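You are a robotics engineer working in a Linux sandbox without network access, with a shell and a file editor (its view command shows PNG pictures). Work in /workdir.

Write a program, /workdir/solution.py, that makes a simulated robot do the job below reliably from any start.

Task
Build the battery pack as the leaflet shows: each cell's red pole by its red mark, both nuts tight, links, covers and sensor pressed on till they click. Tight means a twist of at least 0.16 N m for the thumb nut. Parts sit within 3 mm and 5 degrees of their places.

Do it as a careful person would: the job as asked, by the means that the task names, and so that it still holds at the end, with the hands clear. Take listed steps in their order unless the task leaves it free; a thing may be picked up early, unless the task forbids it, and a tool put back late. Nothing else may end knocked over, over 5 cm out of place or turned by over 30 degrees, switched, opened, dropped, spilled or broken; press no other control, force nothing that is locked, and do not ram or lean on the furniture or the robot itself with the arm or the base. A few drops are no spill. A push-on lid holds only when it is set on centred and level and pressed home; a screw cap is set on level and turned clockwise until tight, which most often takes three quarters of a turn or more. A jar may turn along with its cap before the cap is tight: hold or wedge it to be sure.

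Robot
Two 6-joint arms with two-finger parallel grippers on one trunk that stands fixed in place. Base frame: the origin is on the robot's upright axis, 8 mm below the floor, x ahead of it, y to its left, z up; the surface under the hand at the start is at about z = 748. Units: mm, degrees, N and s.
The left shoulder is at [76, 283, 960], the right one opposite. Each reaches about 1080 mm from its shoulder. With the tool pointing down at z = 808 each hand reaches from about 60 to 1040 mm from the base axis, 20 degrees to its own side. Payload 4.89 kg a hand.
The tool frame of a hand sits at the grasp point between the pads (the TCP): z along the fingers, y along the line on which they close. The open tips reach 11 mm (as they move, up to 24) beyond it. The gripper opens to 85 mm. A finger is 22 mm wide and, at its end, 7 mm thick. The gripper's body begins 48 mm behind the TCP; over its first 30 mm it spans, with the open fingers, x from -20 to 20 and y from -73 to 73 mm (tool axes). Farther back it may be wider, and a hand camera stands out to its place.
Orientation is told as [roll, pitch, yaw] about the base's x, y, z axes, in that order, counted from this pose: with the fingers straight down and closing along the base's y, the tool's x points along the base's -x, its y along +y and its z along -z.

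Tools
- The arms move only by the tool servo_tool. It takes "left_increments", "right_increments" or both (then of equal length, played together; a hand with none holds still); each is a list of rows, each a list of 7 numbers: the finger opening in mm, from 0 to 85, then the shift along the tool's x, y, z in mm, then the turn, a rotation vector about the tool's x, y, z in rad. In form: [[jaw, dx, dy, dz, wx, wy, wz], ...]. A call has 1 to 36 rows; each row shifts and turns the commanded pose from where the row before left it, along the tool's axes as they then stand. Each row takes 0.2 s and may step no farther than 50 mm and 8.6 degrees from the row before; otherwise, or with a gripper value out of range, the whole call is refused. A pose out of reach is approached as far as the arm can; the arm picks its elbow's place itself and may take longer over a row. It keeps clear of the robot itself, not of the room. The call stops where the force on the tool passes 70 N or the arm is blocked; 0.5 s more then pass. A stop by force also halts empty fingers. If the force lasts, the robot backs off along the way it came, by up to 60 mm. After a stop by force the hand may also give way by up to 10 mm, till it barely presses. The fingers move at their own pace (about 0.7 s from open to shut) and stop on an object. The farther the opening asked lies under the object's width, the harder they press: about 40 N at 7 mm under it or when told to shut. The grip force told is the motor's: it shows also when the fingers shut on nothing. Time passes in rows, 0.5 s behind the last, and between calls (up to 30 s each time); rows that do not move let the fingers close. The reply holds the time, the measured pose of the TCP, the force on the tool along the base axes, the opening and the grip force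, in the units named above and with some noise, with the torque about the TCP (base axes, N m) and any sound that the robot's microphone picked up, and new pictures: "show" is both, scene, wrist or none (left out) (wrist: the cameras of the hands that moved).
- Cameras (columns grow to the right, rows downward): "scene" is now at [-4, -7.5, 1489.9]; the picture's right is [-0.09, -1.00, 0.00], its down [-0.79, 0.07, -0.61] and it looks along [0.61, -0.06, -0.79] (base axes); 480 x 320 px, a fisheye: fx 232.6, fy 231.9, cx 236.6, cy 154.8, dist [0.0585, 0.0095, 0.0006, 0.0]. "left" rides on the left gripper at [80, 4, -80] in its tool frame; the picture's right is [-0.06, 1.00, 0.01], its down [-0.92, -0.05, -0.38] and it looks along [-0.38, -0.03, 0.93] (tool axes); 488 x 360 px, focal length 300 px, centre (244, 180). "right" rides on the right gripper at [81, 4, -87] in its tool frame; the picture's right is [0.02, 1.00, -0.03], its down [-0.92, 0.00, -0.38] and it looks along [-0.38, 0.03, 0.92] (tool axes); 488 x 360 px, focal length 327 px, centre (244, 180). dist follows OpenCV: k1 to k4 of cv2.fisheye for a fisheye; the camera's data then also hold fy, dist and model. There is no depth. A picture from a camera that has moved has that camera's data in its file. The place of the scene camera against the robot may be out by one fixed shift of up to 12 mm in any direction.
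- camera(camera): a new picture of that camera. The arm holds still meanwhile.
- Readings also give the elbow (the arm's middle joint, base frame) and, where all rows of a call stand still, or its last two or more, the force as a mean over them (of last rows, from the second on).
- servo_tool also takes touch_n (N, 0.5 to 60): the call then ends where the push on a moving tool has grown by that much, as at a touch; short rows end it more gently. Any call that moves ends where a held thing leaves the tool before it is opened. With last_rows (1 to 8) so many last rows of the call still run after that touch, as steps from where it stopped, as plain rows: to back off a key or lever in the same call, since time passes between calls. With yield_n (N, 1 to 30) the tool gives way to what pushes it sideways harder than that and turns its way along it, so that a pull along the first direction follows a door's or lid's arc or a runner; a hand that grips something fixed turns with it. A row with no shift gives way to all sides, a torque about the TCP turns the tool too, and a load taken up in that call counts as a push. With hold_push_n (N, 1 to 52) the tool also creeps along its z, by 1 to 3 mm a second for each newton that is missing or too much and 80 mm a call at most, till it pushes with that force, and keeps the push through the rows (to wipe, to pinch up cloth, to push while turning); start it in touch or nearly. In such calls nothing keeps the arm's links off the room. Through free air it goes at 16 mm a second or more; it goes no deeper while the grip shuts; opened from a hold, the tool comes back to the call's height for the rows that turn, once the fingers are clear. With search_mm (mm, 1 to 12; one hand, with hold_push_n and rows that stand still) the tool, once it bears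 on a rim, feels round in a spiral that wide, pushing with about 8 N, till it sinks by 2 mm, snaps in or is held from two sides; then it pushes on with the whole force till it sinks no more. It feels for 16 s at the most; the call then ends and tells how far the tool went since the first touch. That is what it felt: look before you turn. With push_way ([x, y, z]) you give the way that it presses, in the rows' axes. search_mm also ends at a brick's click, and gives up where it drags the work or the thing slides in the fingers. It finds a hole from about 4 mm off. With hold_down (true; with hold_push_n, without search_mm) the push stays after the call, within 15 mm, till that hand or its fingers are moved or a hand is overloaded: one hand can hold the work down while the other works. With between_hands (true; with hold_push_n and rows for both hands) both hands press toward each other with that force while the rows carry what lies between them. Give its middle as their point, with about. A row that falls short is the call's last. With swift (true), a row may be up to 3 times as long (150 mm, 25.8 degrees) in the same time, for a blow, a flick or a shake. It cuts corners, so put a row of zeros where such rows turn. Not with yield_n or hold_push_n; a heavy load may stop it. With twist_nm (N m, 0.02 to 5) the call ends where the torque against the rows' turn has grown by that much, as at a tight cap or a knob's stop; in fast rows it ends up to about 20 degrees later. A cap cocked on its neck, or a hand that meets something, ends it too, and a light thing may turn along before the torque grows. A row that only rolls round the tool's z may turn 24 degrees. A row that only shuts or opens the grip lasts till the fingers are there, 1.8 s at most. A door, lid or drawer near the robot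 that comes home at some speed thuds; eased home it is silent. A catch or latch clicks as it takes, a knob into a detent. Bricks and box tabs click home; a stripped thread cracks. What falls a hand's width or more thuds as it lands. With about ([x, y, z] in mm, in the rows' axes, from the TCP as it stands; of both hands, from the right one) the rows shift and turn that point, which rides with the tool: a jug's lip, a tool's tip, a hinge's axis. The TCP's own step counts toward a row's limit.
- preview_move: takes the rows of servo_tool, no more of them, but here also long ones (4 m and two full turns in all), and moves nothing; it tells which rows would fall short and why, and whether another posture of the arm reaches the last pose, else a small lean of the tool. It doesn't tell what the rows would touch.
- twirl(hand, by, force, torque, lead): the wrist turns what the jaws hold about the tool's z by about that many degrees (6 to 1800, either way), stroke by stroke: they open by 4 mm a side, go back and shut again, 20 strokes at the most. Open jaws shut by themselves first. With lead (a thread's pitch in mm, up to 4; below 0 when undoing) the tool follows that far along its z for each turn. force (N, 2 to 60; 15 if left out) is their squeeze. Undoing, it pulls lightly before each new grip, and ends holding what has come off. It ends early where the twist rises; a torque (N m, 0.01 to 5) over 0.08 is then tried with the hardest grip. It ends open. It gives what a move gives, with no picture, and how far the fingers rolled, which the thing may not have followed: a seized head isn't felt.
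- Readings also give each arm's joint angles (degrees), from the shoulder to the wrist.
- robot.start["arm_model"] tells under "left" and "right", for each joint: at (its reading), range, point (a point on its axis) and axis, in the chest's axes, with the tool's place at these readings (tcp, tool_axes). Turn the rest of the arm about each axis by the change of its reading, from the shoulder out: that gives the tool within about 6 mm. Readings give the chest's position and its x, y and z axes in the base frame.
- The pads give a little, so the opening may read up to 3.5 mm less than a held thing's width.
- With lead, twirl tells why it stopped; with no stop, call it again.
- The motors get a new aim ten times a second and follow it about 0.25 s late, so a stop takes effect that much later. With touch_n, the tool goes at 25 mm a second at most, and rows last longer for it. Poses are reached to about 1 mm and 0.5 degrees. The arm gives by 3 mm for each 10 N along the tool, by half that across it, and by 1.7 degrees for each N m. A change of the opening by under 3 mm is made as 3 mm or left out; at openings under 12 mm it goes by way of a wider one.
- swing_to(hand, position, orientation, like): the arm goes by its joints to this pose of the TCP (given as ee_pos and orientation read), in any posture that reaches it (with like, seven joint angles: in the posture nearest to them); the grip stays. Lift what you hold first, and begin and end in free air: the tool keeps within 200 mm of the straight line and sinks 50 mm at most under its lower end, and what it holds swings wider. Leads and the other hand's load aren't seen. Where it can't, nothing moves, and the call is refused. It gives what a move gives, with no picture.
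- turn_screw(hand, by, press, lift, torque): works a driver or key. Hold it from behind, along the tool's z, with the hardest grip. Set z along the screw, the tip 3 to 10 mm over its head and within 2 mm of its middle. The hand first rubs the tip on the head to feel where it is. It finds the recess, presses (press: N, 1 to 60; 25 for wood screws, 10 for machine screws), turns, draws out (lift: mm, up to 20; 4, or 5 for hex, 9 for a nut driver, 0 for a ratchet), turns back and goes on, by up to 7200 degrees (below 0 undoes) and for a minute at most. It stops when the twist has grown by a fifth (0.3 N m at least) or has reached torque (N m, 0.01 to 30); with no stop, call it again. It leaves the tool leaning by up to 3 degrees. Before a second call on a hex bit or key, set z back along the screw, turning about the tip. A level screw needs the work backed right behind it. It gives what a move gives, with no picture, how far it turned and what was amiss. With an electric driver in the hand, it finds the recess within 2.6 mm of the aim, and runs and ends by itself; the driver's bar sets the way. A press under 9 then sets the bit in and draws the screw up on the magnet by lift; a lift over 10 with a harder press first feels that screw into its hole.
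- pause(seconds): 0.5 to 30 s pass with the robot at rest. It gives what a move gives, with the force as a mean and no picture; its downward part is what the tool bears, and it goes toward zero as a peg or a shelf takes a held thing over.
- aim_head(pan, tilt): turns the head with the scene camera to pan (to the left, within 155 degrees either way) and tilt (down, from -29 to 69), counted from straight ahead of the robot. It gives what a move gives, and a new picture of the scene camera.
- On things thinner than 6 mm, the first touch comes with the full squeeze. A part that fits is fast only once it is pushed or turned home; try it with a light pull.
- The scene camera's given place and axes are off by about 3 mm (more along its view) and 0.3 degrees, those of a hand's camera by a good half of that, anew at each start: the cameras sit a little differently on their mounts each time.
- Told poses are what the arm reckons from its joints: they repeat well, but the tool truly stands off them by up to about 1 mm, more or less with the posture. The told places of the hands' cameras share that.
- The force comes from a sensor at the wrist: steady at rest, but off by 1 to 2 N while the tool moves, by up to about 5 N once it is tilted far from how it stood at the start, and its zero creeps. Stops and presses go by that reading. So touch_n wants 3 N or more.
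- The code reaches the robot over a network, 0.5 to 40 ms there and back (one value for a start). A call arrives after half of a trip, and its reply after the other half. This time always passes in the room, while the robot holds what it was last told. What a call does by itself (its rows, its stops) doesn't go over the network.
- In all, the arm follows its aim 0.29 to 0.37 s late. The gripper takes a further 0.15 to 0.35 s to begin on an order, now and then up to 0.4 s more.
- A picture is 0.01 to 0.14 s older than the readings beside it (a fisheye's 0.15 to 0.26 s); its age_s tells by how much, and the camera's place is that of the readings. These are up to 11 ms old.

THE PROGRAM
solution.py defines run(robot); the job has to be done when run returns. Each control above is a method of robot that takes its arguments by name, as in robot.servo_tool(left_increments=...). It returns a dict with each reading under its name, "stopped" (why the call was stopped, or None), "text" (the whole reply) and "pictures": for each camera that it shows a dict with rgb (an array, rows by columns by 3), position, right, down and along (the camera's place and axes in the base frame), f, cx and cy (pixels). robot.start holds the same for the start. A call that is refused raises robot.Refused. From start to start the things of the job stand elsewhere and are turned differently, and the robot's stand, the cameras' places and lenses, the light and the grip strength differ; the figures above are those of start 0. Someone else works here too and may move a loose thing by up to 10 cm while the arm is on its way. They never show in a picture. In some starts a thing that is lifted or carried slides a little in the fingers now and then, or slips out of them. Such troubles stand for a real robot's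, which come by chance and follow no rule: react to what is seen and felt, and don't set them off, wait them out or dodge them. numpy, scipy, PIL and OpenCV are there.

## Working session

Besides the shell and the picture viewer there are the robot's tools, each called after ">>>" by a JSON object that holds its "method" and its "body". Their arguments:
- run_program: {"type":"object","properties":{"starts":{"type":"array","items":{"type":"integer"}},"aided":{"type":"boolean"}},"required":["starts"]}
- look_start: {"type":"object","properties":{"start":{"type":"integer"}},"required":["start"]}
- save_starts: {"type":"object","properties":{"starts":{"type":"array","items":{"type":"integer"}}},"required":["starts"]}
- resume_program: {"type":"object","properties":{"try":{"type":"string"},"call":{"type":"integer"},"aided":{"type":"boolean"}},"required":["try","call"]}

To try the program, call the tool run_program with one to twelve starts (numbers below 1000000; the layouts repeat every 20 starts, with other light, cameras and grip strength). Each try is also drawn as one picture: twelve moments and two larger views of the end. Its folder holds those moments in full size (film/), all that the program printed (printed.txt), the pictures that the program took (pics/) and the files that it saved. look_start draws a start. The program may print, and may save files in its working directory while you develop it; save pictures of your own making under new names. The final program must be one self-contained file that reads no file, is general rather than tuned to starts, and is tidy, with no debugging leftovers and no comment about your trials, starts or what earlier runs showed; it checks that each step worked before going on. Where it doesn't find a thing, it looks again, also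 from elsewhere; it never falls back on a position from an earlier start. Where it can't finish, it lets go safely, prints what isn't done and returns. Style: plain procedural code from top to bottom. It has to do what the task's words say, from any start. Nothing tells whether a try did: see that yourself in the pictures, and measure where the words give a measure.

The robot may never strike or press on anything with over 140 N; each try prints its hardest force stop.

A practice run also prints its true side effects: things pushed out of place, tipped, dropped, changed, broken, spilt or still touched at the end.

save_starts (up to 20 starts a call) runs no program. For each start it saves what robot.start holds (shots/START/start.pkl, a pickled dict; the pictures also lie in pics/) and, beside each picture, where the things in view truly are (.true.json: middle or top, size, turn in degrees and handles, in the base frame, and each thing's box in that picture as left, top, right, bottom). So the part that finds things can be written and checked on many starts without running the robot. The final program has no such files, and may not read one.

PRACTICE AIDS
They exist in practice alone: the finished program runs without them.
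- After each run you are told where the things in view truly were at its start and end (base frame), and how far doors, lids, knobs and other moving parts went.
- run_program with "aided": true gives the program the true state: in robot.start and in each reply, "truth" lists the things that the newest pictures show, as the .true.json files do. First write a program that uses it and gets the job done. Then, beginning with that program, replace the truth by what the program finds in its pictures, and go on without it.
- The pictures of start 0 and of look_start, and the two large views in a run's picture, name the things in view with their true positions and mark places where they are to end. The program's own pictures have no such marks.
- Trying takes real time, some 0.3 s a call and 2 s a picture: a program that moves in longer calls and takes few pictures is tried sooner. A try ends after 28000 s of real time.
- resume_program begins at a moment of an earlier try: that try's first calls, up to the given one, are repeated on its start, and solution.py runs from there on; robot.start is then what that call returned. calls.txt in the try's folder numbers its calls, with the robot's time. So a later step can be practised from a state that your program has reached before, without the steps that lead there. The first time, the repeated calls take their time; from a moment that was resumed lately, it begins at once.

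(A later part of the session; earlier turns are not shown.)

```bash
cd /workdir && cat src/30_shapes.py src/40_fit.py
```

```text
# ---------------------------------------------------------------- what the parts look like

HUES = {"red": (1, 13, 0.30), "orange": (20, 10, 0.45), "yellow": (49, 10, 0.42),
        "tan": (46, 22, 0.22), "green": (125, 32, 0.20), "blue": (206, 14, 0.38)}
CHANNELS = {"red": (0.8, -0.55, -0.25), "orange": (0.6, -0.1, -0.7), "yellow": (0.3, 0.25, -0.85),
            "tan": (0.7, 0.2, -0.7), "green": (-0.75, 0.55, -0.2), "blue": (-0.8, 0.0, 0.55),
            "dark": (-0.58, -0.58, -0.58), "black": (-0.58, -0.58, -0.58),
            "light": (0.58, 0.58, 0.58), "any": (0.0, 0.0, 0.0)}
PITCH, ROW, STUD = 31.4, 15.7, 79.45
FLOOR, RIB, WALL, DECK, LID = 4.6, 9.7, 44.6, 78.2, 84.3
BAYS = PITCH * np.array([-1.5, -0.5, 0.5, 1.5])


def ramp(values, middle, width):
    return np.clip((values - middle) / width + 0.5, 0, 1)


def colour_map(view, colour):
    """How well each pixel fits a colour, from zero to one."""
    if colour not in view:
        hue, strength, value = cv2.split(cv2.cvtColor(cv2.GaussianBlur(balanced(view), (0, 0), 0.6), cv2.COLOR_RGB2HSV))
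        if colour == "dark":
            view[colour] = ramp(value, 0.66, -0.4) * ramp(strength * value, 0.22, -0.1)
        elif colour == "grey":
            blueness = balanced(view)[..., 2] - balanced(view)[..., 0]
            view[colour] = ramp(value - 4 * blueness, 0.6, -0.3) * ramp(strength * value, 0.24, -0.1)
        elif colour == "light":
            view[colour] = ramp(value, 0.9, 0.8) * ramp(strength, 0.2, -0.15)
        elif colour == "table":
            tint = cv2.GaussianBlur(balanced(view), (0, 0), 1.0) / TABLE_TINT.astype(np.float32)
            view[colour] = ramp(np.ptp(tint, axis=2) / (value + 0.01), 0.085, -0.04) * ramp(value, 0.6, 0.2)
            view[colour] *= ramp(cv2.morphologyEx(value, cv2.MORPH_TOPHAT, np.ones((15, 15))), 0.2, -0.1)
        elif colour in ("black", "hole"):
            width = 61 if colour == "black" else 19
            view[colour] = ramp(value / (cv2.morphologyEx(value, cv2.MORPH_CLOSE, np.ones((width, width))) + 0.001), 0.65, -0.4)
            view[colour] *= ramp(strength, 0.35, -0.15) if colour == "black" else 1
        elif colour == "metal":
            shine = cv2.morphologyEx(np.log(value + 0.05), cv2.MORPH_GRADIENT, np.ones((7, 7)))
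            view[colour] = ramp(shine, 0.45, 0.4) * ramp(strength, 0.35, -0.15)
        elif colour == "bright line":
            view[colour] = ramp(cv2.morphologyEx(value, cv2.MORPH_TOPHAT, np.ones((9, 9))), 0.15, 0.3)
        else:
            middle, spread, least = HUES[colour]
            off = np.abs((hue - middle + 180) % 360 - 180)
            view[colour] = ramp(off, spread + 1, -8) * ramp(strength, least, 0.12) * ramp(value, 0.2, 0.1)
    return view[colour]


def rectangle(x0, x1, y0, y1, z):
    (x0, x1), (y0, y1) = sorted((x0, x1)), sorted((y0, y1))
    return np.array([[x0, y0, z], [x1, y0, z], [x1, y1, z], [x0, y1, z]], float)


def circle(x, y, z, radius, count=20):
    angles = np.arange(count) * 2 * np.pi / count
    return np.c_[x + radius * np.cos(angles), y + radius * np.sin(angles), np.full(count, float(z))]


def cylinder(radius, bottom, top):
    return np.vstack([circle(0, 0, bottom, radius), circle(0, 0, top, radius)])


def lattice(xs, ys, zs):
    return np.stack(np.meshgrid(xs, ys, zs), -1).reshape(-1, 3).astype(float)


def case_shape():
    marks = [(rectangle(side * 61.4, side * 90.8, -33.3, 33.3, DECK), "any") for side in (-1, 1)]
    reds, plain = [], []
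    for x, side in zip(BAYS, (1, -1, 1, -1)):
        marks += [(rectangle(x - 10, x + 10, side * 27.4, side * 33.3, WALL), "red"),
                  (rectangle(x - 10, x + 10, side * 6.7, side * 24.6, FLOOR), "red")]
        for points, sign in ((reds, side), (plain, -side)):
            points += [lattice([x - 6, x, x + 6], sign * 30.3, WALL), lattice([x - 5, x + 5], sign * 14, FLOOR)]
    towers = lattice([-86, -68, 68, 86], [-28, -12, 12, 28], DECK)
    label = lattice([70, 76, 82], -33.3, [58, 70])
    return {"colour": "grey", "marks": marks, "solid": None, "rests": [np.eye(4)],
            "blocks": [((61.4, -33.3, 0), (90.8, 33.3, DECK)), ((-90.8, -33.3, 0), (-61.4, 33.3, DECK)),
                       ((-62, 27.4, 0), (62, 33.3, WALL)), ((-62, -33.3, 0), (62, -27.4, WALL)),
                       ((77, -2.5, DECK), (82, 2.5, 91)), ((-82, -2.5, DECK), (-77, 2.5, 91))],
            "spots": [(np.vstack(reds), UP, "red", 0.6), (np.vstack(plain), UP, "red", -0.4),
                      (np.vstack([towers, lattice([-85, -40, 0, 40, 85], [-28, 0, 28], 5)]), None, "grey", 0.4),
                      (label, (0, -1, 0), "red", 0.08), (label, (0, -1, 0), "grey", -0.08)]}


def cell_shape():
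    green = lattice([-10, 10], [-22, 0, 22], [6, 25, 45])
    return {"colour": "green", "solid": np.vstack([corners((-13, -25.2, 0), (13, 25.2, 72)), corners((-11.9, -26.3, 0), (11.9, 26.3, 72))]),
            "rests": [np.eye(4), spin(y=90), spin(y=-90), spin(x=90), spin(x=-90)],
            "key": ("red", (0, ROW, 73.4), 6),
            "marks": [(rectangle(-10.75, 10.75, 7.8, 23.55, 73.4), "dark"),
                      (rectangle(-10.75, 10.75, -23.55, -7.8, 73.4), "dark")],
            "blocks": [((-13.1, -26.4, 0), (13.1, 26.4, 73.4)),
                       ((-3, 12.7, 73.4), (3, 18.7, 90)), ((-3, -18.7, 73.4), (3, -12.7, 90))],
            "spots": [(green, None, "green", 0.45),
                      (lattice([-7, 7], [11, 20], 73.4), UP, "red", 0.3),
                      (lattice([-7, 7], [-11, -20], 73.4), UP, "dark", 0.2),
                      (lattice([-7, 7], [-4, 4], 73.4), UP, "light", 0.15)]}


def barrier_shape():
    return {"colour": "tan", "solid": corners((-1.6, -29.5, 0), (1.6, 29.5, 63)),
            "marks": [(rectangle(-1.6, 1.6, -29.5, 29.5, 63), "light")],
            "rests": [np.eye(4), spin(y=90)], "blocks": [((-1.55, -29.5, 0), (1.55, 29.5, 63))],
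            "key": ("bright line", (0, 0, 63), 4), "foot": 4,
            "spots": [(lattice(0, [-26, -13, 0, 13, 26], [30, 45, 59]), None, "tan", 0.6),
                      (np.vstack([lattice(0, [-35, 35], [40, 62]), lattice(0, [-15, 15], 72)]), None, "tan", -0.3),
                      (lattice(0, np.linspace(-27, 27, 7), 63), UP, "bright line", 0.5),
                      (lattice([-7, 7], [-20, 0, 20], 63), UP, "bright line", -0.3),
                      (lattice([-16, 16], [-30, 0, 30], 12), UP, "dark", 0.5)]}


def frame_shape():
    holes = [(x, ROW, 3.55) for x in BAYS] + [(x, -ROW, 3.55) for x in BAYS[1:3]]
    holes += [(0, ROW, 2.5), (STUD, 0, 3.3), (-STUD, 0, 3.3)]
    discs = [(BAYS[0], -ROW, 10.67), (BAYS[3], -ROW, 10.67)]
    marks = [(circle(x, y, 6, radius, 14), "dark") for x, y, radius in holes + discs]
    marks += [(rectangle(side * 65.05, side * 87.2, -26.15, -14.95, 6), "dark") for side in (-1, 1)]
    printed = np.vstack([circle(BAYS[3], -ROW, 6, 7, 6), lattice([69, 76, 83], -20.5, 6)])
    return {"colour": "red", "solid": None, "rests": [np.eye(4)], "key": ("red", (BAYS[3], -ROW, 6), 7),
            "marks": marks + [(rectangle(-90.8, 90.8, -27.5, 27.5, 6), "light")],
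            "blocks": [((-90.8, -27.5, 0), (90.8, 27.5, 6))],
            "spots": [(printed, UP, "red", 0.4), (printed * (-1, 1, 1), UP, "dark", 0.35),
                      (np.vstack([lattice([-85, -62, -31, 31, 62, 85], [8, 23], 6), lattice([-28, 0, 28], [-22, -5], 6)]),
                       UP, "light", 0.45)]}


def small_shape(colour, solid, holes=(), pin=False):
    low, high = solid.min(0), solid.max(0)
    middle, half = (low + high) / 2, (high - low) / 2
    inside = middle + half * lattice([-0.65, 0, 0.65], [-0.55, 0.55], [-0.7, 0.7])
    around = middle + (half + 5) * np.delete(lattice([-1, 0, 1], [-1, 0, 1], [-1, 0, 1]), 13, 0)
    shape = {"colour": colour, "solid": solid, "rests": [np.eye(4), spin(x=90), spin(x=180)], "blocks": [(low, high)],
             "marks": [(circle(x, 0, 0, 3.85, 12)[::-1], "dark") for x in holes],
             "spots": [(inside, None, colour, 1.0), (around, None, colour, -0.9)]}
    if holes:
        dots = np.vstack([circle(x, 0, 0, 1.3, 4) for x in holes])
        shape["spots"] += [(dots, -UP, "hole", 0.3), (dots + high[2] * UP, UP, "hole", -0.3)]
    if pin:
        dots = lattice([-1, 1], [-1, 1], [3, 5])
        shape["spots"] += [(-dots, None, "metal", 0.3), (dots + (high[2] + 1) * UP, None, "metal", -0.2)]
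    return shape


def nut_shape():
    shape = small_shape("blue", np.vstack([cylinder(11.8, 4, 14.6), circle(0, 0, 0, 6)]))
    return dict(shape, marks=[(circle(0, 0, 14.6, 3.1, 12), "dark")], rests=shape["rests"][:2])


def holder_shape():
    shape = small_shape("black", corners((-13.8, -13.8, 0), (13.8, 13.8, 11.4)))
    shape["spots"] += [(circle(0, 0, 6, 12.5), None, "black", 0.5), (circle(0, 0, 6, 40, 40), None, "dark", -2.0)]
    return dict(shape, marks=[(circle(0, 0, 11.4, 2.85), "dark")], rests=[np.eye(4)])


COVER = np.vstack([cylinder(7.75, 0, 16.7), circle(0, 0, 19.7, 5.8)])
LINK = np.vstack([rectangle(-22.5, 22.5, -6.2, 6.2, 0), rectangle(-22.4, 22.4, -6.85, 6.85, 16), rectangle(-21.6, 21.6, -6, 6, 16.7)])
SENSOR = np.vstack([cylinder(5.7, 0, 22.3), circle(0, 0, 23.3, 5.1)])
SHAPES = {"case": case_shape(), "cell": cell_shape(), "barrier": barrier_shape(), "frame": frame_shape(),
          "nut": nut_shape(), "holder": holder_shape(),
          "link": small_shape("orange", LINK, holes=(-ROW, ROW)),
          "sensor": small_shape("yellow", SENSOR, pin=True),
          "red cover": small_shape("red", COVER, holes=(0,)),
          "black cover": small_shape("black", COVER, holes=(0,))}


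def middle_of(kind):
    blocks = np.array(SHAPES[kind]["blocks"][:2 if kind == "case" else 1], float)
    return blocks.mean((0, 1)) * STATE["scale"]


def centre_of(part):
    return apply(part["pose"], middle_of(part["kind"]))


def corners_of(kind):
    return np.vstack([corners(*block) for block in SHAPES[kind]["blocks"]]) * STATE["scale"]


# ---------------------------------------------------------------- measuring parts in pictures

BLUR_DOUBT = 0.3


def likeness(kind, poses, views):
    """How well the colours in the views agree with a part at each of these poses."""
    total = np.zeros(len(poses))
    for points, facing, colour, weight in SHAPES[kind]["spots"]:
        world = np.einsum("hij,pj->hpi", poses[:, :3, :3], points * STATE["scale"]) + poses[:, None, :3, 3]
        found, seen = 0.0, 0.0
        for view in views:
            pixels = project(view, world)
            shown = sample(open_sight(view), pixels)
            if facing is not None:
                toward = unit(camera_pose(view)[:3, 3] - world[:, 0])
                shown = shown * ramp(np.sum(toward * (poses[:, :3, :3] @ facing), 1), 0.15, 0.1)[:, None]
            found = found + shown * sample(colour_map(view, colour), pixels)
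            seen = seen + shown
        total += weight * np.mean(found / np.maximum(seen, max(1, len(views) / 4)), 1)
    return total


def best_pose(kind, poses, views, play_room, rounds=7):
    """Improves the likeliest of the poses by trying ever smaller shifts and turns about the part's middle."""
    dice = np.random.default_rng(0)
    scores = likeness(kind, poses, views)
    for size in np.geomspace(1, 0.12, rounds):
        keep = np.argsort(-scores)[:max(4, int(16 * size))]
        tried = np.repeat(poses[keep], 240 // len(keep), 0)
        change = dice.normal(size=(len(tried), 6)) * play_room * size
        middle = tried[:, :3, :3] @ middle_of(kind) + tried[:, :3, 3]
        tried[:, :3, :3] = Rotation.from_rotvec(change[:, 3:], degrees=True).as_matrix() @ tried[:, :3, :3]
        tried[:, :3, 3] = middle + change[:, :3] - tried[:, :3, :3] @ middle_of(kind)
        poses, scores = np.concatenate([poses[keep], tried]), np.r_[scores[keep], likeness(kind, tried, views)]
    return poses[np.argmax(scores)], float(scores.max())


def colour_share(colour, views, grid):
    """For each point of a level grid, the share of the views that show this colour there, and their number."""
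    found, seen = 0.0, 0.0
    for view in views:
        image, shown = from_above(view, colour_map(view, colour), grid)
        found, seen = found + image * shown, seen + shown
    return found / np.maximum(seen, 1), seen


def colour_peaks(colour, views, grid, blur, least, count):
    """The places on a level grid where most views show this colour."""
    share, width = colour_share(colour, views, grid)[0], blur / (grid[1, 0, 0] - grid[0, 0, 0])
    share = cv2.GaussianBlur(share, (0, 0), width) - cv2.GaussianBlur(share, (0, 0), 3 * width)
    peaks = (share == ndimage.maximum_filter(share, int(3 * width) + 2)) & (share > least)
    return grid[peaks][np.argsort(-share[peaks])][:count]


def behind(eye, points, pose, blocks):
    """Which points are hidden from the eye by one of the blocks."""
    eye, points = apply(inverse(pose), eye), apply(inverse(pose), points)
    rays = unit(eye - points) + 1e-9
    hidden = np.zeros(len(points), bool)
    for low, high in blocks:
        first, second = (low - points) / rays, (high - points) / rays
        hidden |= np.maximum(first, second).min(1) > np.maximum(np.minimum(first, second).max(1), 2.5)
    return hidden


def outline_points(kind, pose, view, others):
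    """Points along the edges of a part that the view should show, with their outward ways and colours."""
    shape, scale = SHAPES[kind], STATE["scale"]
    loops = [(polygon * scale, colour, True) for polygon, colour in shape["marks"]]
    if shape["solid"] is not None:
        pixels = project(view, apply(pose, shape["solid"] * scale)).astype(np.float32)
        rim = cv2.convexHull(pixels, clockwise=True, returnPoints=False)[:, 0]
        loops.append((shape["solid"][rim] * scale, shape["colour"], False))
    rows = [np.zeros((0, 9))]
    for loop, colour, printed in loops:
        pixels = project(view, apply(pose, loop))
        if cv2.contourArea(pixels.astype(np.float32), True) > -8:
            continue
        for start, end, step in zip(loop, np.roll(loop, -1, 0), np.roll(pixels, -1, 0) - pixels):
            count = int(np.clip(1.15 * np.linalg.norm(step) ** 0.5, 1, 16))
            shares = (np.arange(count)[:, None] + 1) / (count + 1)
            rows.append(np.c_[start + shares * (end - start),
                              np.tile([*unit([-step[1], step[0]]), *CHANNELS[colour], printed], (count, 1))])
    rows = np.vstack(rows)
    eye, world = camera_pose(view)[:3, 3], apply(pose, rows[:, :3])
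    half, tip = view["opening"] / 2, tip_reach(view["opening"])
    fingers = np.array([((-13, half - 0.5, -60), (13, half + 16, tip + 2)), ((-13, -half - 16, -60), (13, 0.5 - half, tip + 2))])
    hidden = behind(eye, world, view["tool"], fingers)
    hidden |= behind(eye, world, pose, np.array(shape["blocks"]) * scale) & (rows[:, 8] > 0)
    for other in others:
        hidden |= behind(eye, world, other["pose"], np.array(SHAPES[other["kind"]]["blocks"]) * scale + [[-1], [1]])
    return rows[~hidden, :3], rows[~hidden, 3:5], rows[~hidden, 5:8]


def nearest_edges(view, pixels, outward, channels, reach):
    """Searches across each expected edge for the real one; gives its place and whether there is one."""
    steps = np.arange(-reach - 1.5, reach + 1.6, 0.5)
    across = pixels[:, None] + steps[None, :, None] * outward[:, None]
    along = (outward[:, ::-1] * (1, -1))[:, None]
    profile = sum(sample(balanced(view), across + offset * along) for offset in (-1, 0, 1)) / 3
    slope = -2 * ndimage.gaussian_filter1d(profile, 1.4, axis=1, order=1, mode="nearest")
    strength = np.where(channels.any(1)[:, None], np.sum(slope * channels[:, None], 2), np.linalg.norm(slope, axis=2))
    before, middle, after = strength[:, :-2], strength[:, 1:-1], strength[:, 2:]
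    peaks = middle * (middle >= before) * (middle > after)
    best = np.arange(len(pixels)), np.argmax(peaks * np.exp(-0.5 * (steps[1:-1] / reach) ** 2), 1)
    curve = np.minimum(before[best] - 2 * middle[best] + after[best], -1e-6)
    offset = steps[1:-1][best[1]] + 0.25 * (before[best] - after[best]) / curve
    return pixels + offset[:, None] * outward, peaks[best] > 0.02


def fit_edges(kind, pose, views, doubt, others=(), axes=None, reaches=(7, 4, 2.5), scale_doubt=0.0, mount_doubt=0.0):
    """Moves a part's outline onto the edges in the views.

    doubt tells how far the pose may be out along and about the axes (by default the base's, at the part's middle).
    The parts' common scale and the seat of the camera on its hand can be found at the same time.
    Gives the pose and the share of the outline that lies on an edge.
    """
    axes = shift(*apply(pose, middle_of(kind))) if axes is None else axes
    side, scale = STATE[views[0]["hand"]], STATE["scale"]
    mount = side["mount_error"]
    doubts = np.r_[doubt, mount_doubt * np.array([1, 1, 1, 0.1, 0.1, 0.1]), scale_doubt, BLUR_DOUBT]
    free = np.flatnonzero(doubts)

    def take(change):
        side["mount_error"], STATE["scale"] = mount @ stepped(change[6:12]), scale + change[12]
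        return axes @ stepped(change) @ inverse(axes) @ pose

    def misses(change, edges):
        moved = take(change)
        return np.concatenate([np.sum((project(view, apply(moved, points * STATE["scale"])) - found) * outward, 1)
                               for view, points, outward, found in edges] + [[]]) + change[13]

    change = np.zeros(14)
    for reach in reaches:
        moved, edges, expected = take(change), [], 0
        for view in views:
            points, outward, channels = outline_points(kind, moved, view, others)
            pixels = project(view, apply(moved, points))
            inside = np.all((pixels > reach + 3) & (pixels < np.array(view["rgb"].shape[1::-1]) - reach - 4), 1)
            if inside.any():
                found, good = nearest_edges(view, pixels[inside], outward[inside], channels[inside], reach)
                edges.append((view, points[inside][good] / STATE["scale"], outward[inside][good], found[good]))
                expected += inside.sum()
        for _ in range(4):
            miss = misses(change, edges)
            slopes = np.array([misses(change + 0.01 * doubts * (np.arange(14) == index), edges) - miss for index in free]) * 100
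            weighted = slopes / (1 + (miss / (0.25 * reach)) ** 2)
            step = np.linalg.solve(weighted @ slopes.T + np.eye(len(free)), weighted @ miss + change[free] / doubts[free])
            change[free] -= step * doubts[free]
    on_edge = np.sum(np.exp(-misses(change, edges) ** 2)) / max(expected, 12)
    return take(change), float(on_edge)
```

```bash
cd /workdir && cat src/50_find.py src/55_room.py src/60_travel.py src/65_survey.py
```

```text
# ---------------------------------------------------------------- finding the parts

WORK_AREA = (250, -850), (1200, 850)
KIT = {"cell": 4, "barrier": 3, "frame": 1, "link": 3, "nut": 2, "holder": 1, "sensor": 1,
       "red cover": 1, "black cover": 1}


def on_table(kind, turn):
    """The pose of a part that rests on the table, turned this way."""
    return shift(z=STATE["table"] - apply(turn, corners_of(kind))[:, 2].min()) @ turn


def turned_copies(poses, key, point, step):
    """The poses turned about the upright in steps, with a point of the part over a point of the table."""
    turned = [spin(z=yaw) @ pose for pose in poses for yaw in range(0, 360, step)]
    return np.array([shift(*(point - apply(pose, key))[:2]) @ pose for pose in turned])


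def find_case(views):
    """Finds the case, and by it the height of the table and the size of the parts."""
    grid = level_grid(*WORK_AREA, 5, STATE["table"] + 30)
    found = []
    for point in colour_peaks("grey", views, grid, 25, 0.15, 8):
        poses = turned_copies([shift(z=STATE["table"])], np.zeros(3), point, 10)
        poses = np.concatenate([poses @ shift(x=offset) for offset in range(-70, 71, 10)])
        found.append(best_pose("case", poses, views, (9, 9, 10, 0, 0, 5), 10))
    if not found:
        return None
    pose, score = max(found, key=lambda item: item[1])
    both = np.array([pose @ shift(x=bays * PITCH) @ spin(z=yaw) for bays in (-2, 0, 2) for yaw in (0, 180)])
    pose = both[np.argmax(likeness("case", both, views))]
    pose, on_edge = fit_edges("case", pose, views, (5, 5, 8, 0, 0, 3), reaches=(4, 3, 2), scale_doubt=0.03)
    return pose, on_edge


def candidates(kind, views, low, high, fallen=False):
    """Everything in this stretch of the table that looks like such a part, the likeliest first."""
    shape, size = SHAPES[kind], np.median(np.ptp(corners_of(kind), axis=0))
    rests = [on_table(kind, rest) for rest in shape["rests"]]
    searches = [(shape["colour"], middle_of(kind), min(size / 3, 12), rests)]
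    if "key" in shape:
        colour, key, blur = shape["key"]
        searches = [(colour, np.array(key) * STATE["scale"], blur, [raised(rests[0], shape.get("foot", 0))])]
        searches += [(shape["colour"], middle_of(kind), 14, rests[1:])] * (fallen and len(rests) > 1)
    play_room, rounds = ((8, 8, 8, 6, 6, 6), 16) if kind == "frame" else ((5, 5, 1, 0, 0, 10), 7)
    found = []
    for colour, key, blur, poses in searches:
        grid = level_grid(low, high, 2, np.mean([apply(pose, key)[2] for pose in poses]))
        if kind == "frame":
            poses = poses + [raised(poses[0], 10) @ spin(x=lean) for lean in (-20, 0, 20)]
        for point in colour_peaks(colour, views, grid, blur, 0.04, 40 if kind == "barrier" else 16):
            tried = turned_copies(poses, key, point, 10)
            if likeness(kind, tried, views).max() > 0.15:
                pose, score = best_pose(kind, tried, views, play_room, rounds)
                found.append({"kind": kind, "pose": pose, "score": score})
    distinct = []
    for part in sorted(found, key=lambda part: -part["score"]):
        if all(np.linalg.norm(centre_of(part) - centre_of(other)) > 0.55 * size for other in distinct):
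            distinct.append(part)
    return distinct


def mere_print(part):
    """Whether what looks like a part lies within a known part or a tall thing."""
    middle = centre_of(part)
    inside = [distance_to(known, middle) < (8 if known["kind"] == "frame" else 3) for known in STATE["parts"]]
    return any(inside) or "key" not in SHAPES[part["kind"]] and STATE["tall"].query_ball_point(middle, 42, return_length=True) > 8


def new_parts(kind, views, low, high, fallen=False):
    """Candidates that are not some known part, ranked by colours and edges together."""
    found = [part for part in candidates(kind, views, low, high, fallen) if not mere_print(part)][:KIT[kind] + 3]
    for part in found:
        lean = 3 if kind == "frame" else 0
        part["pose"], on_edge = fit_edges(kind, part["pose"], views, (2, 2, 2, lean, lean, 5), STATE["parts"], reaches=(3, 2))
        part["score"] += on_edge
    return sorted(found, key=lambda part: -part["score"])


def how_it_lies(kind, middle, views, others):
    """Tries a small part on each of its sides near a place.

    Gives the best pose, the share of its outline that lies on edges, and its lead over the best other way up.
    """
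    found = []
    for rest, likelier in zip(SHAPES[kind]["rests"], (0.05, 0.0, -0.15)):
        poses = turned_copies([on_table(kind, rest)], middle_of(kind), middle, 15)
        poses = np.concatenate([poses, raised(poses, max(0, middle[2] - apply(poses[0], middle_of(kind))[2]))])
        pose = best_pose(kind, poses, views, (3, 3, 1, 0, 0, 10))[0]
        centre = shift(*apply(pose, middle_of(kind)))
        for yaw in range(0, 360, 360 if abs(rest[2, 2]) > 0.5 else 180 if kind == "link" else 45):
            turned = centre @ spin(z=yaw) @ inverse(centre) @ pose
            fitted, on_edge = fit_edges(kind, turned, views, (3, 3, 3, 3, 3, 20), others)
            found.append((on_edge + likeness(kind, fitted[None], views)[0] + likelier, on_edge, fitted))
    score, on_edge, pose = max(found, key=lambda item: item[0])
    return pose, on_edge, score - max(item[0] for item in found if item[2][:3, 2] @ pose[:3, 2] < 0.7)


def all_but(*parts):
    return [known for known in STATE["parts"] if not any(known is part for part in parts)]


# ---------------------------------------------------------------- what is in the way


def edge_agreement(views, greys, grid):
    """How well the edges in the views coincide when they are laid onto a level grid."""
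    total, power, seen = 0j, 0.0, 0.0
    for view, grey in zip(views, greys):
        image, shown = from_above(view, grey, grid)
        shown = cv2.erode(shown.astype(np.float32), np.ones((7, 7)))
        image = cv2.GaussianBlur(image, (0, 0), 0.8)
        slope = (cv2.Sobel(image, -1, 1, 0) + 1j * cv2.Sobel(image, -1, 0, 1)) / 8
        slope *= shown / (np.abs(slope) + 0.03)
        total, power, seen = total + slope, power + np.abs(slope) ** 2, seen + shown
    common = cv2.blur(np.abs(total) ** 2 - power, (7, 7))
    return common / cv2.blur((seen + 1) * (power + 0.015 * seen) + 0.1, (7, 7))


def tall_things(views):
    """Points above the table at which the views agree better than anywhere else along their rays."""
    grids = [level_grid(*WORK_AREA, 3, STATE["table"] + height) for height in range(0, 330, 7)]
    greys = [cv2.GaussianBlur(np.log(balanced(view).min(2) + 0.15), (0, 0), 0.7) for view in views]
    agreement = np.array([edge_agreement(views, greys, grid) for grid in grids], np.float32)
    likely = agreement > 0.3
    points, scores = np.concatenate([grid[where] for grid, where in zip(grids, likely)]), agreement[likely]
    wins, bare, seen = 0.0, 0.0, 0.0
    for view, grey in zip(views, greys):
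        size = view["rgb"].shape[1::-1]
        best = np.max([cv2.warpPerspective(layer, level_homography(view, grid), size)
                       for layer, grid in zip(agreement, grids)], 0)
        pixels = project(view, points)[:, ::-1].T
        shown = ndimage.map_coordinates(open_sight(view), pixels, order=0)
        wins, seen = wins + shown * (scores > ndimage.map_coordinates(best, pixels, order=1) - 0.03), seen + shown
        plain = (colour_map(view, "table") > 0.5) & (cv2.morphologyEx(grey, cv2.MORPH_GRADIENT, np.ones((5, 5))) < 0.1)
        bare = bare + shown * ndimage.map_coordinates(plain, pixels, order=0)
    points = points[(wins > 0.6 * seen) & (wins > 3) & (bare < 0.15 * seen) & (points[:, 2] > STATE["table"] + 30)]
    return points[cKDTree(points).query_ball_point(points, 20, return_length=True) > 40]


def low_things(views):
    """Points on whatever covers a patch of the table."""
    grid = level_grid(*WORK_AREA, 2.5, STATE["table"] + 3)
    share, seen = colour_share("table", views, grid)
    return grid[ndimage.binary_opening((share < 0.25) & (seen > 1), np.ones((2, 2)))] + 5 * UP


def distance_to(part, points):
    """How far the points are from the box round a part."""
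    box, local = corners_of(part["kind"]), apply(inverse(part["pose"]), points)
    return np.linalg.norm(local - np.clip(local, box.min(0), box.max(0)), axis=-1)


def chart_room(tall, low):
    """Keeps what else stands on the table, apart from the parts."""
    for part in STATE["parts"]:
        tall, low = tall[distance_to(part, tall) > 35], low[distance_to(part, low) > 6]
    columns = [tall[tall[:, 2] - drop > STATE["table"] + 25] - drop * UP for drop in range(0, 320, 12)]
    STATE["tall"] = cKDTree(np.unique(np.round(np.vstack(columns) / 12), axis=0) * 12)
    STATE["low"] = cKDTree(low)


def hand_balls(hand, opening):
    """Balls that cover the hand, as rows of x, y, z in the tool's frame and radius; the pads' ends come first."""
    half, tip = opening / 2, tip_reach(opening)
    balls = [(x, side * (half + 3.5), tip - 3.5, 3.5) for side in (-1, 1) for x in (-8, -3, 3, 8)]
    for side in (-1, 1):
        balls += [(x, side * (half + 6.3), tip - back, 6.3) for x in (-5, 5) for back in (13, 21, 30, 39)]
        balls += [(0, side * (half + 15), tip - back, 17) for back in (58, 76)]
    balls += [(0, y, z, 25) for y in (-50, -25, 0, 25, 50) for z in (-72, -98)]
    balls += [(0, 0, z, 48) for z in (-130, -165, -200)] + [(-43, 0, -101, 29), (52, 0, -115, 25)]
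    return np.array(balls + [(*(STATE[hand]["mount"][:3, 3] + (3, 0, -15)), 32)])


def arm_balls(hand, pose):
    elbow, wrist, knuckle, head = posture(hand, pose)["joints"]
    middles = np.vstack([np.linspace(elbow, wrist, 7), np.linspace(wrist, knuckle, 3)[1:], np.linspace(knuckle, head, 3)[1:]])
    return np.c_[middles, np.full(len(middles), 62.0)]


def part_balls(kind):
    """Balls that fill the box round a part."""
    low, high = corners_of(kind).min(0), corners_of(kind).max(0)
    radius = min(np.min(high - low) / 2, 7)
    middles = lattice(*[np.linspace(a + radius, b - radius, int((b - a - 2 * radius) / 12 + 1.99)) for a, b in zip(low, high)])
    return np.c_[middles, np.full(len(middles), radius)]


def free_distance(points, without=()):
    """How far each point is from everything on the table."""
    distances = [STATE["tall"].query(points, distance_upper_bound=150)[0] - 12,
                 STATE["low"].query(points, distance_upper_bound=120)[0]]
    distances += [distance_to_blocks(part, points) for part in all_but(*without)]
    return np.min(distances, 0)


def distance_to_blocks(part, points):
    local = apply(inverse(part["pose"]), points)
    return np.min([np.linalg.norm(local - np.clip(local, low, high), axis=-1)
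                   for low, high in np.array(SHAPES[part["kind"]]["blocks"]) * STATE["scale"]], 0)


def parked(hand):
    """Where a hand waits while the other one works."""
    base = STATE[hand]["arm"]["base"]
    return shift(base[0] + 320, 0.75 * base[1] + 0.4 * STATE["middle"], STATE["table"] + 420) @ DOWNWARD


def clearance(hand, poses, opening, without=()):
    """For each tool pose, how far hand, arm and load stay from things, table, the sides and the other arm."""
    balls, load = hand_balls(hand, opening), STATE[hand]["load"]
    if load and not any(load is part for part in without):
        carried = part_balls(load["kind"])
        balls = np.vstack([balls, np.c_[apply(STATE[hand]["hold"], carried[:, :3]), carried[:, 3]]])
        without = [load, *without]
    balls = np.array([np.vstack([np.c_[apply(pose, balls[:, :3]), balls[:, 3]], arm_balls(hand, pose)]) for pose in poses])
    middles = balls[..., :3]
    above = middles[..., 2] - STATE["table"]
    above[:, :8] = 999
    other = HANDS[hand == "left"]
    rival = np.vstack([arm_balls(other, parked(other))[:, :3], apply(parked(other), [(0, 0, -20), (30, 0, -110)])])
    distances = [free_distance(middles, without), above, STATE["side_room"] - np.abs(middles[..., 1] - STATE["middle"]),
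                 cKDTree(rival).query(middles)[0] - 100]
    return np.min(np.min(distances, 0) - balls[..., 3], 1)


# ---------------------------------------------------------------- moving about and looking

IMPOSSIBLE = 1000.0


def strain(hand, poses, opening, without=(), wanted=15.0):
    """What speaks against each pose: a joint near its limit, or too little room."""
    slack = np.array([posture(hand, pose)["slack"] for pose in poses])
    costs = np.maximum(0, 25 - slack) + IMPOSSIBLE * (slack < 2)
    if np.any(slack >= 2):
        room = clearance(hand, np.array(poses)[slack >= 2], opening, without)
        costs[slack >= 2] += 60 * np.maximum(0, 1 - room / wanted) ** 2 + IMPOSSIBLE * (room < wanted / 3 - 2.5)
    return costs


def within_reach(hand, pose):
    """The pose, shifted toward or away from the shoulder as far as the arm needs."""
    if posture(hand, pose)["slack"] >= 2:
        return pose
    outward, roll = unit((pose[:3, 3] - STATE[hand]["arm"]["base"])[:2]), posture(hand, pose)["roll"]
    for step in sorted(range(-300, 301, 10), key=abs):
        moved = with_roll(hand, shift(*outward * step) @ pose, roll)
        if posture(hand, moved)["slack"] >= 2:
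            return moved
    return pose


def route(hand, start, goal, level, pace):
    """Up to a level, across, and down."""
    first, last = (within_reach(hand, raised(pose, max(0, level - pose[2, 3]))) for pose in (start, goal))
    path = [start]
    for one, other in ((start, first), (first, last), (last, goal)):
        for pose in sweep(hand, one, other, pace):
            path += straight(path[-1], within_reach(hand, pose), pace + 1)
        path.append(path[-1])
    return path[1:] + straight(path[-1], goal, pace)


def travel(hand, goal, show=None):
    """Brings a hand to a pose by the lowest way that is free."""
    side = STATE[hand]
    start, opening = side["aim"], max(side["opening"], side["jaw"])
    options = []
    for level in [0, *np.arange(max(start[2, 3], goal[2, 3]), STATE["table"] + 460, 30)]:
        path = np.array([start] + route(hand, start, goal, level, 20))
        room = clearance(hand, path, opening)
        ends = [room[end] - 2 + 0.1 * np.linalg.norm(path[:, :3, 3] - path[end, :3, 3], axis=1) for end in (0, -1)]
        options.append((np.max(np.minimum(np.minimum(*ends), 18) - room), level))
        if options[-1][0] <= 0:
            break
    path = route(hand, start, goal, min(options)[1], 25 if side["load"] else 40)
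    for _ in range(2):
        reply = play({hand: path + [goal]}, show=show)
        trim_aim(hand)
        if reply["stopped"] or apart(side["pose"], goal)[0] > 25:
            break
        if apart(side["pose"], goal)[0] < 4:
            return
        path = straight(side["aim"], goal, 10)
    raise Trouble(reply["stopped"] or f"the {hand} hand did not get where it was sent")


def eye_poses(hand, eye, target):
    """The tool poses that put the hand's camera at a place, looking at a point, and what speaks against each."""
    way = unit(np.subtract(target, eye))
    camera = shift(*eye) @ spin(*unit(np.cross(-UP, way)) * angle_between(-UP, way)) @ DOWNWARD
    poses = [camera @ spin(z=roll) @ spin(x=-4) @ inverse(STATE[hand]["mount"]) for roll in range(0, 360, 15)]
    now = posture(hand, STATE[hand]["aim"])["roll"]
    effort = [0.5 * angle_between(pose[:3, 2], -UP) + 0.05 * abs(posture(hand, pose)["roll"] - now) for pose in poses]
    return poses, strain(hand, poses, 85, wanted=30) + effort


def look_from(hand, eyes, target):
    """Takes a picture of a point from the first of the places that the camera can get to, if there is one."""
    for eye in eyes:
        poses, costs = eye_poses(hand, eye, target)
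        if costs.min() < IMPOSSIBLE:
            STATE[hand]["jaw"] = 85
            travel(hand, poses[np.argmin(costs)], show="wrist")
            return [STATE[hand]["view"]]
    return []


def look_round(hand, target, distance, ways):
    """Pictures of a point from several ways, each given as a heading and an angle from the upright."""
    views = []
    for azimuth, slant in ways:
        eyes = [target + apply(spin(z=azimuth + aside) @ spin(y=slant * steeper), UP) * distance * farther
                for steeper in (1, 0.7) for farther in (1, 1.25, 1.6) for aside in (0, 25, -25)]
        views += look_from(hand, eyes, target)
    return views


def park(hand):
    """Takes a hand up and out of the other's way."""
    STATE[hand]["jaw"] = 85
    travel(hand, parked(hand))


def take_turn(hand):
    """Parks the hand that worked last when the other one is to work."""
    if STATE["working"] not in (hand, None):
        park(STATE["working"])
    STATE["working"] = hand


# ---------------------------------------------------------------- getting to know the workplace

STATIONS = [((330, 250, 750), (680, 0)), ((300, 70, 720), (620, 420)), ((420, 160, 770), (800, 250)),
            ((440, 300, 690), (520, 480)), ((500, 45, 730), (450, 250)), ((560, 220, 680), (800, 450)),
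            ((620, 110, 650), (850, 50)), ((660, 270, 590), (560, 330)), ((730, 50, 560), (700, 420)),
            ((790, 180, 490), (850, 220))]


def begin(robot):
    nothing = cKDTree(np.zeros((0, 3)))
    STATE.update(robot=robot, table=745.0, scale=1.0, middle=0.0, side_room=530.0,
                 parts=[], tall=nothing, low=nothing, working=None)
    for hand in HANDS:
        STATE[hand] = {"arm": arm_dimensions(robot.start, hand), "jaw": 85, "mount_error": np.eye(4), "load": None}
    note(robot.start)
    for hand in HANDS:
        side = STATE[hand]
        side["aim"], side["mount"] = side["pose"], inverse(side["pose"]) @ side["view"]["told"]
    play({hand: straight(STATE[hand]["aim"], raised(STATE[hand]["aim"], STATE["table"] + 420 - STATE[hand]["aim"][2, 3]))
          for hand in HANDS})
    for hand in HANDS:
        park(hand)


def survey(offset=0):
    """Pictures of the whole table from high up, each from another place."""
    views = []
    for hand, sign in zip(HANDS, (1, -1)):
        take_turn(hand)
        for eye, target in STATIONS:
            views += look_from(hand, [np.multiply(eye, (1, sign, 1)) + (-offset - back, 0, STATE["table"]) for back in (0, 40, 80)],
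                               (target[0], sign * target[1] + STATE["middle"], STATE["table"] + 100))
        STATE[hand]["table_colour"] = table_colour([view for view in views if view["hand"] == hand])
    return views


def fit_camera_seat(hand, views, doubt, reaches):
    """Finds how the camera truly sits on its hand from pictures of the case."""
    case = STATE["case"]
    case["pose"], on_edge = fit_edges("case", case["pose"], [view for view in views if view["hand"] == hand], doubt,
                                      STATE["parts"][1:], reaches=reaches, scale_doubt=0.01, mount_doubt=2.0)
    STATE["table"] = case["pose"][2, 3]
    return on_edge


def take_stock():
    """Finds the case, the parts and whatever else stands on the table."""
    views = survey()
    pose, on_edge = find_case(views)
    STATE["case"] = {"kind": "case", "pose": pose, "fitted": True}
    STATE.update(parts=[STATE["case"]], middle=pose[1, 3], side_room=680.0)
    for hand in HANDS:
        fit_camera_seat(hand, views, (2, 2, 2, 0, 0, 1), (3, 2))
    tall, low = tall_things(views), low_things(views)
    for kind, count in KIT.items():
        STATE["parts"] += new_parts(kind, views, *WORK_AREA)[:count]
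        chart_room(tall, low)
    STATE["bench"] = cv2.convexHull(np.array([centre_of(part)[:2] for part in STATE["parts"]], np.float32))


def calibrate(hand):
    take_turn(hand)
    middle, yaw = apply(STATE["case"]["pose"], (0, 0, 50)), heading(STATE["case"]["pose"][:, 0])
    ways = [(yaw + turn, slant) for turn, slant in ((-90, 25), (-90, 50), (0, 25), (90, 25), (90, 50), (180, 25))]
    views = look_round(hand, middle, 220, sorted(ways, key=lambda way: way[0] % 360))
    fit_camera_seat(hand, views, (3, 3, 3, 0, 0, 1), (7, 4, 2.5, 2))
```

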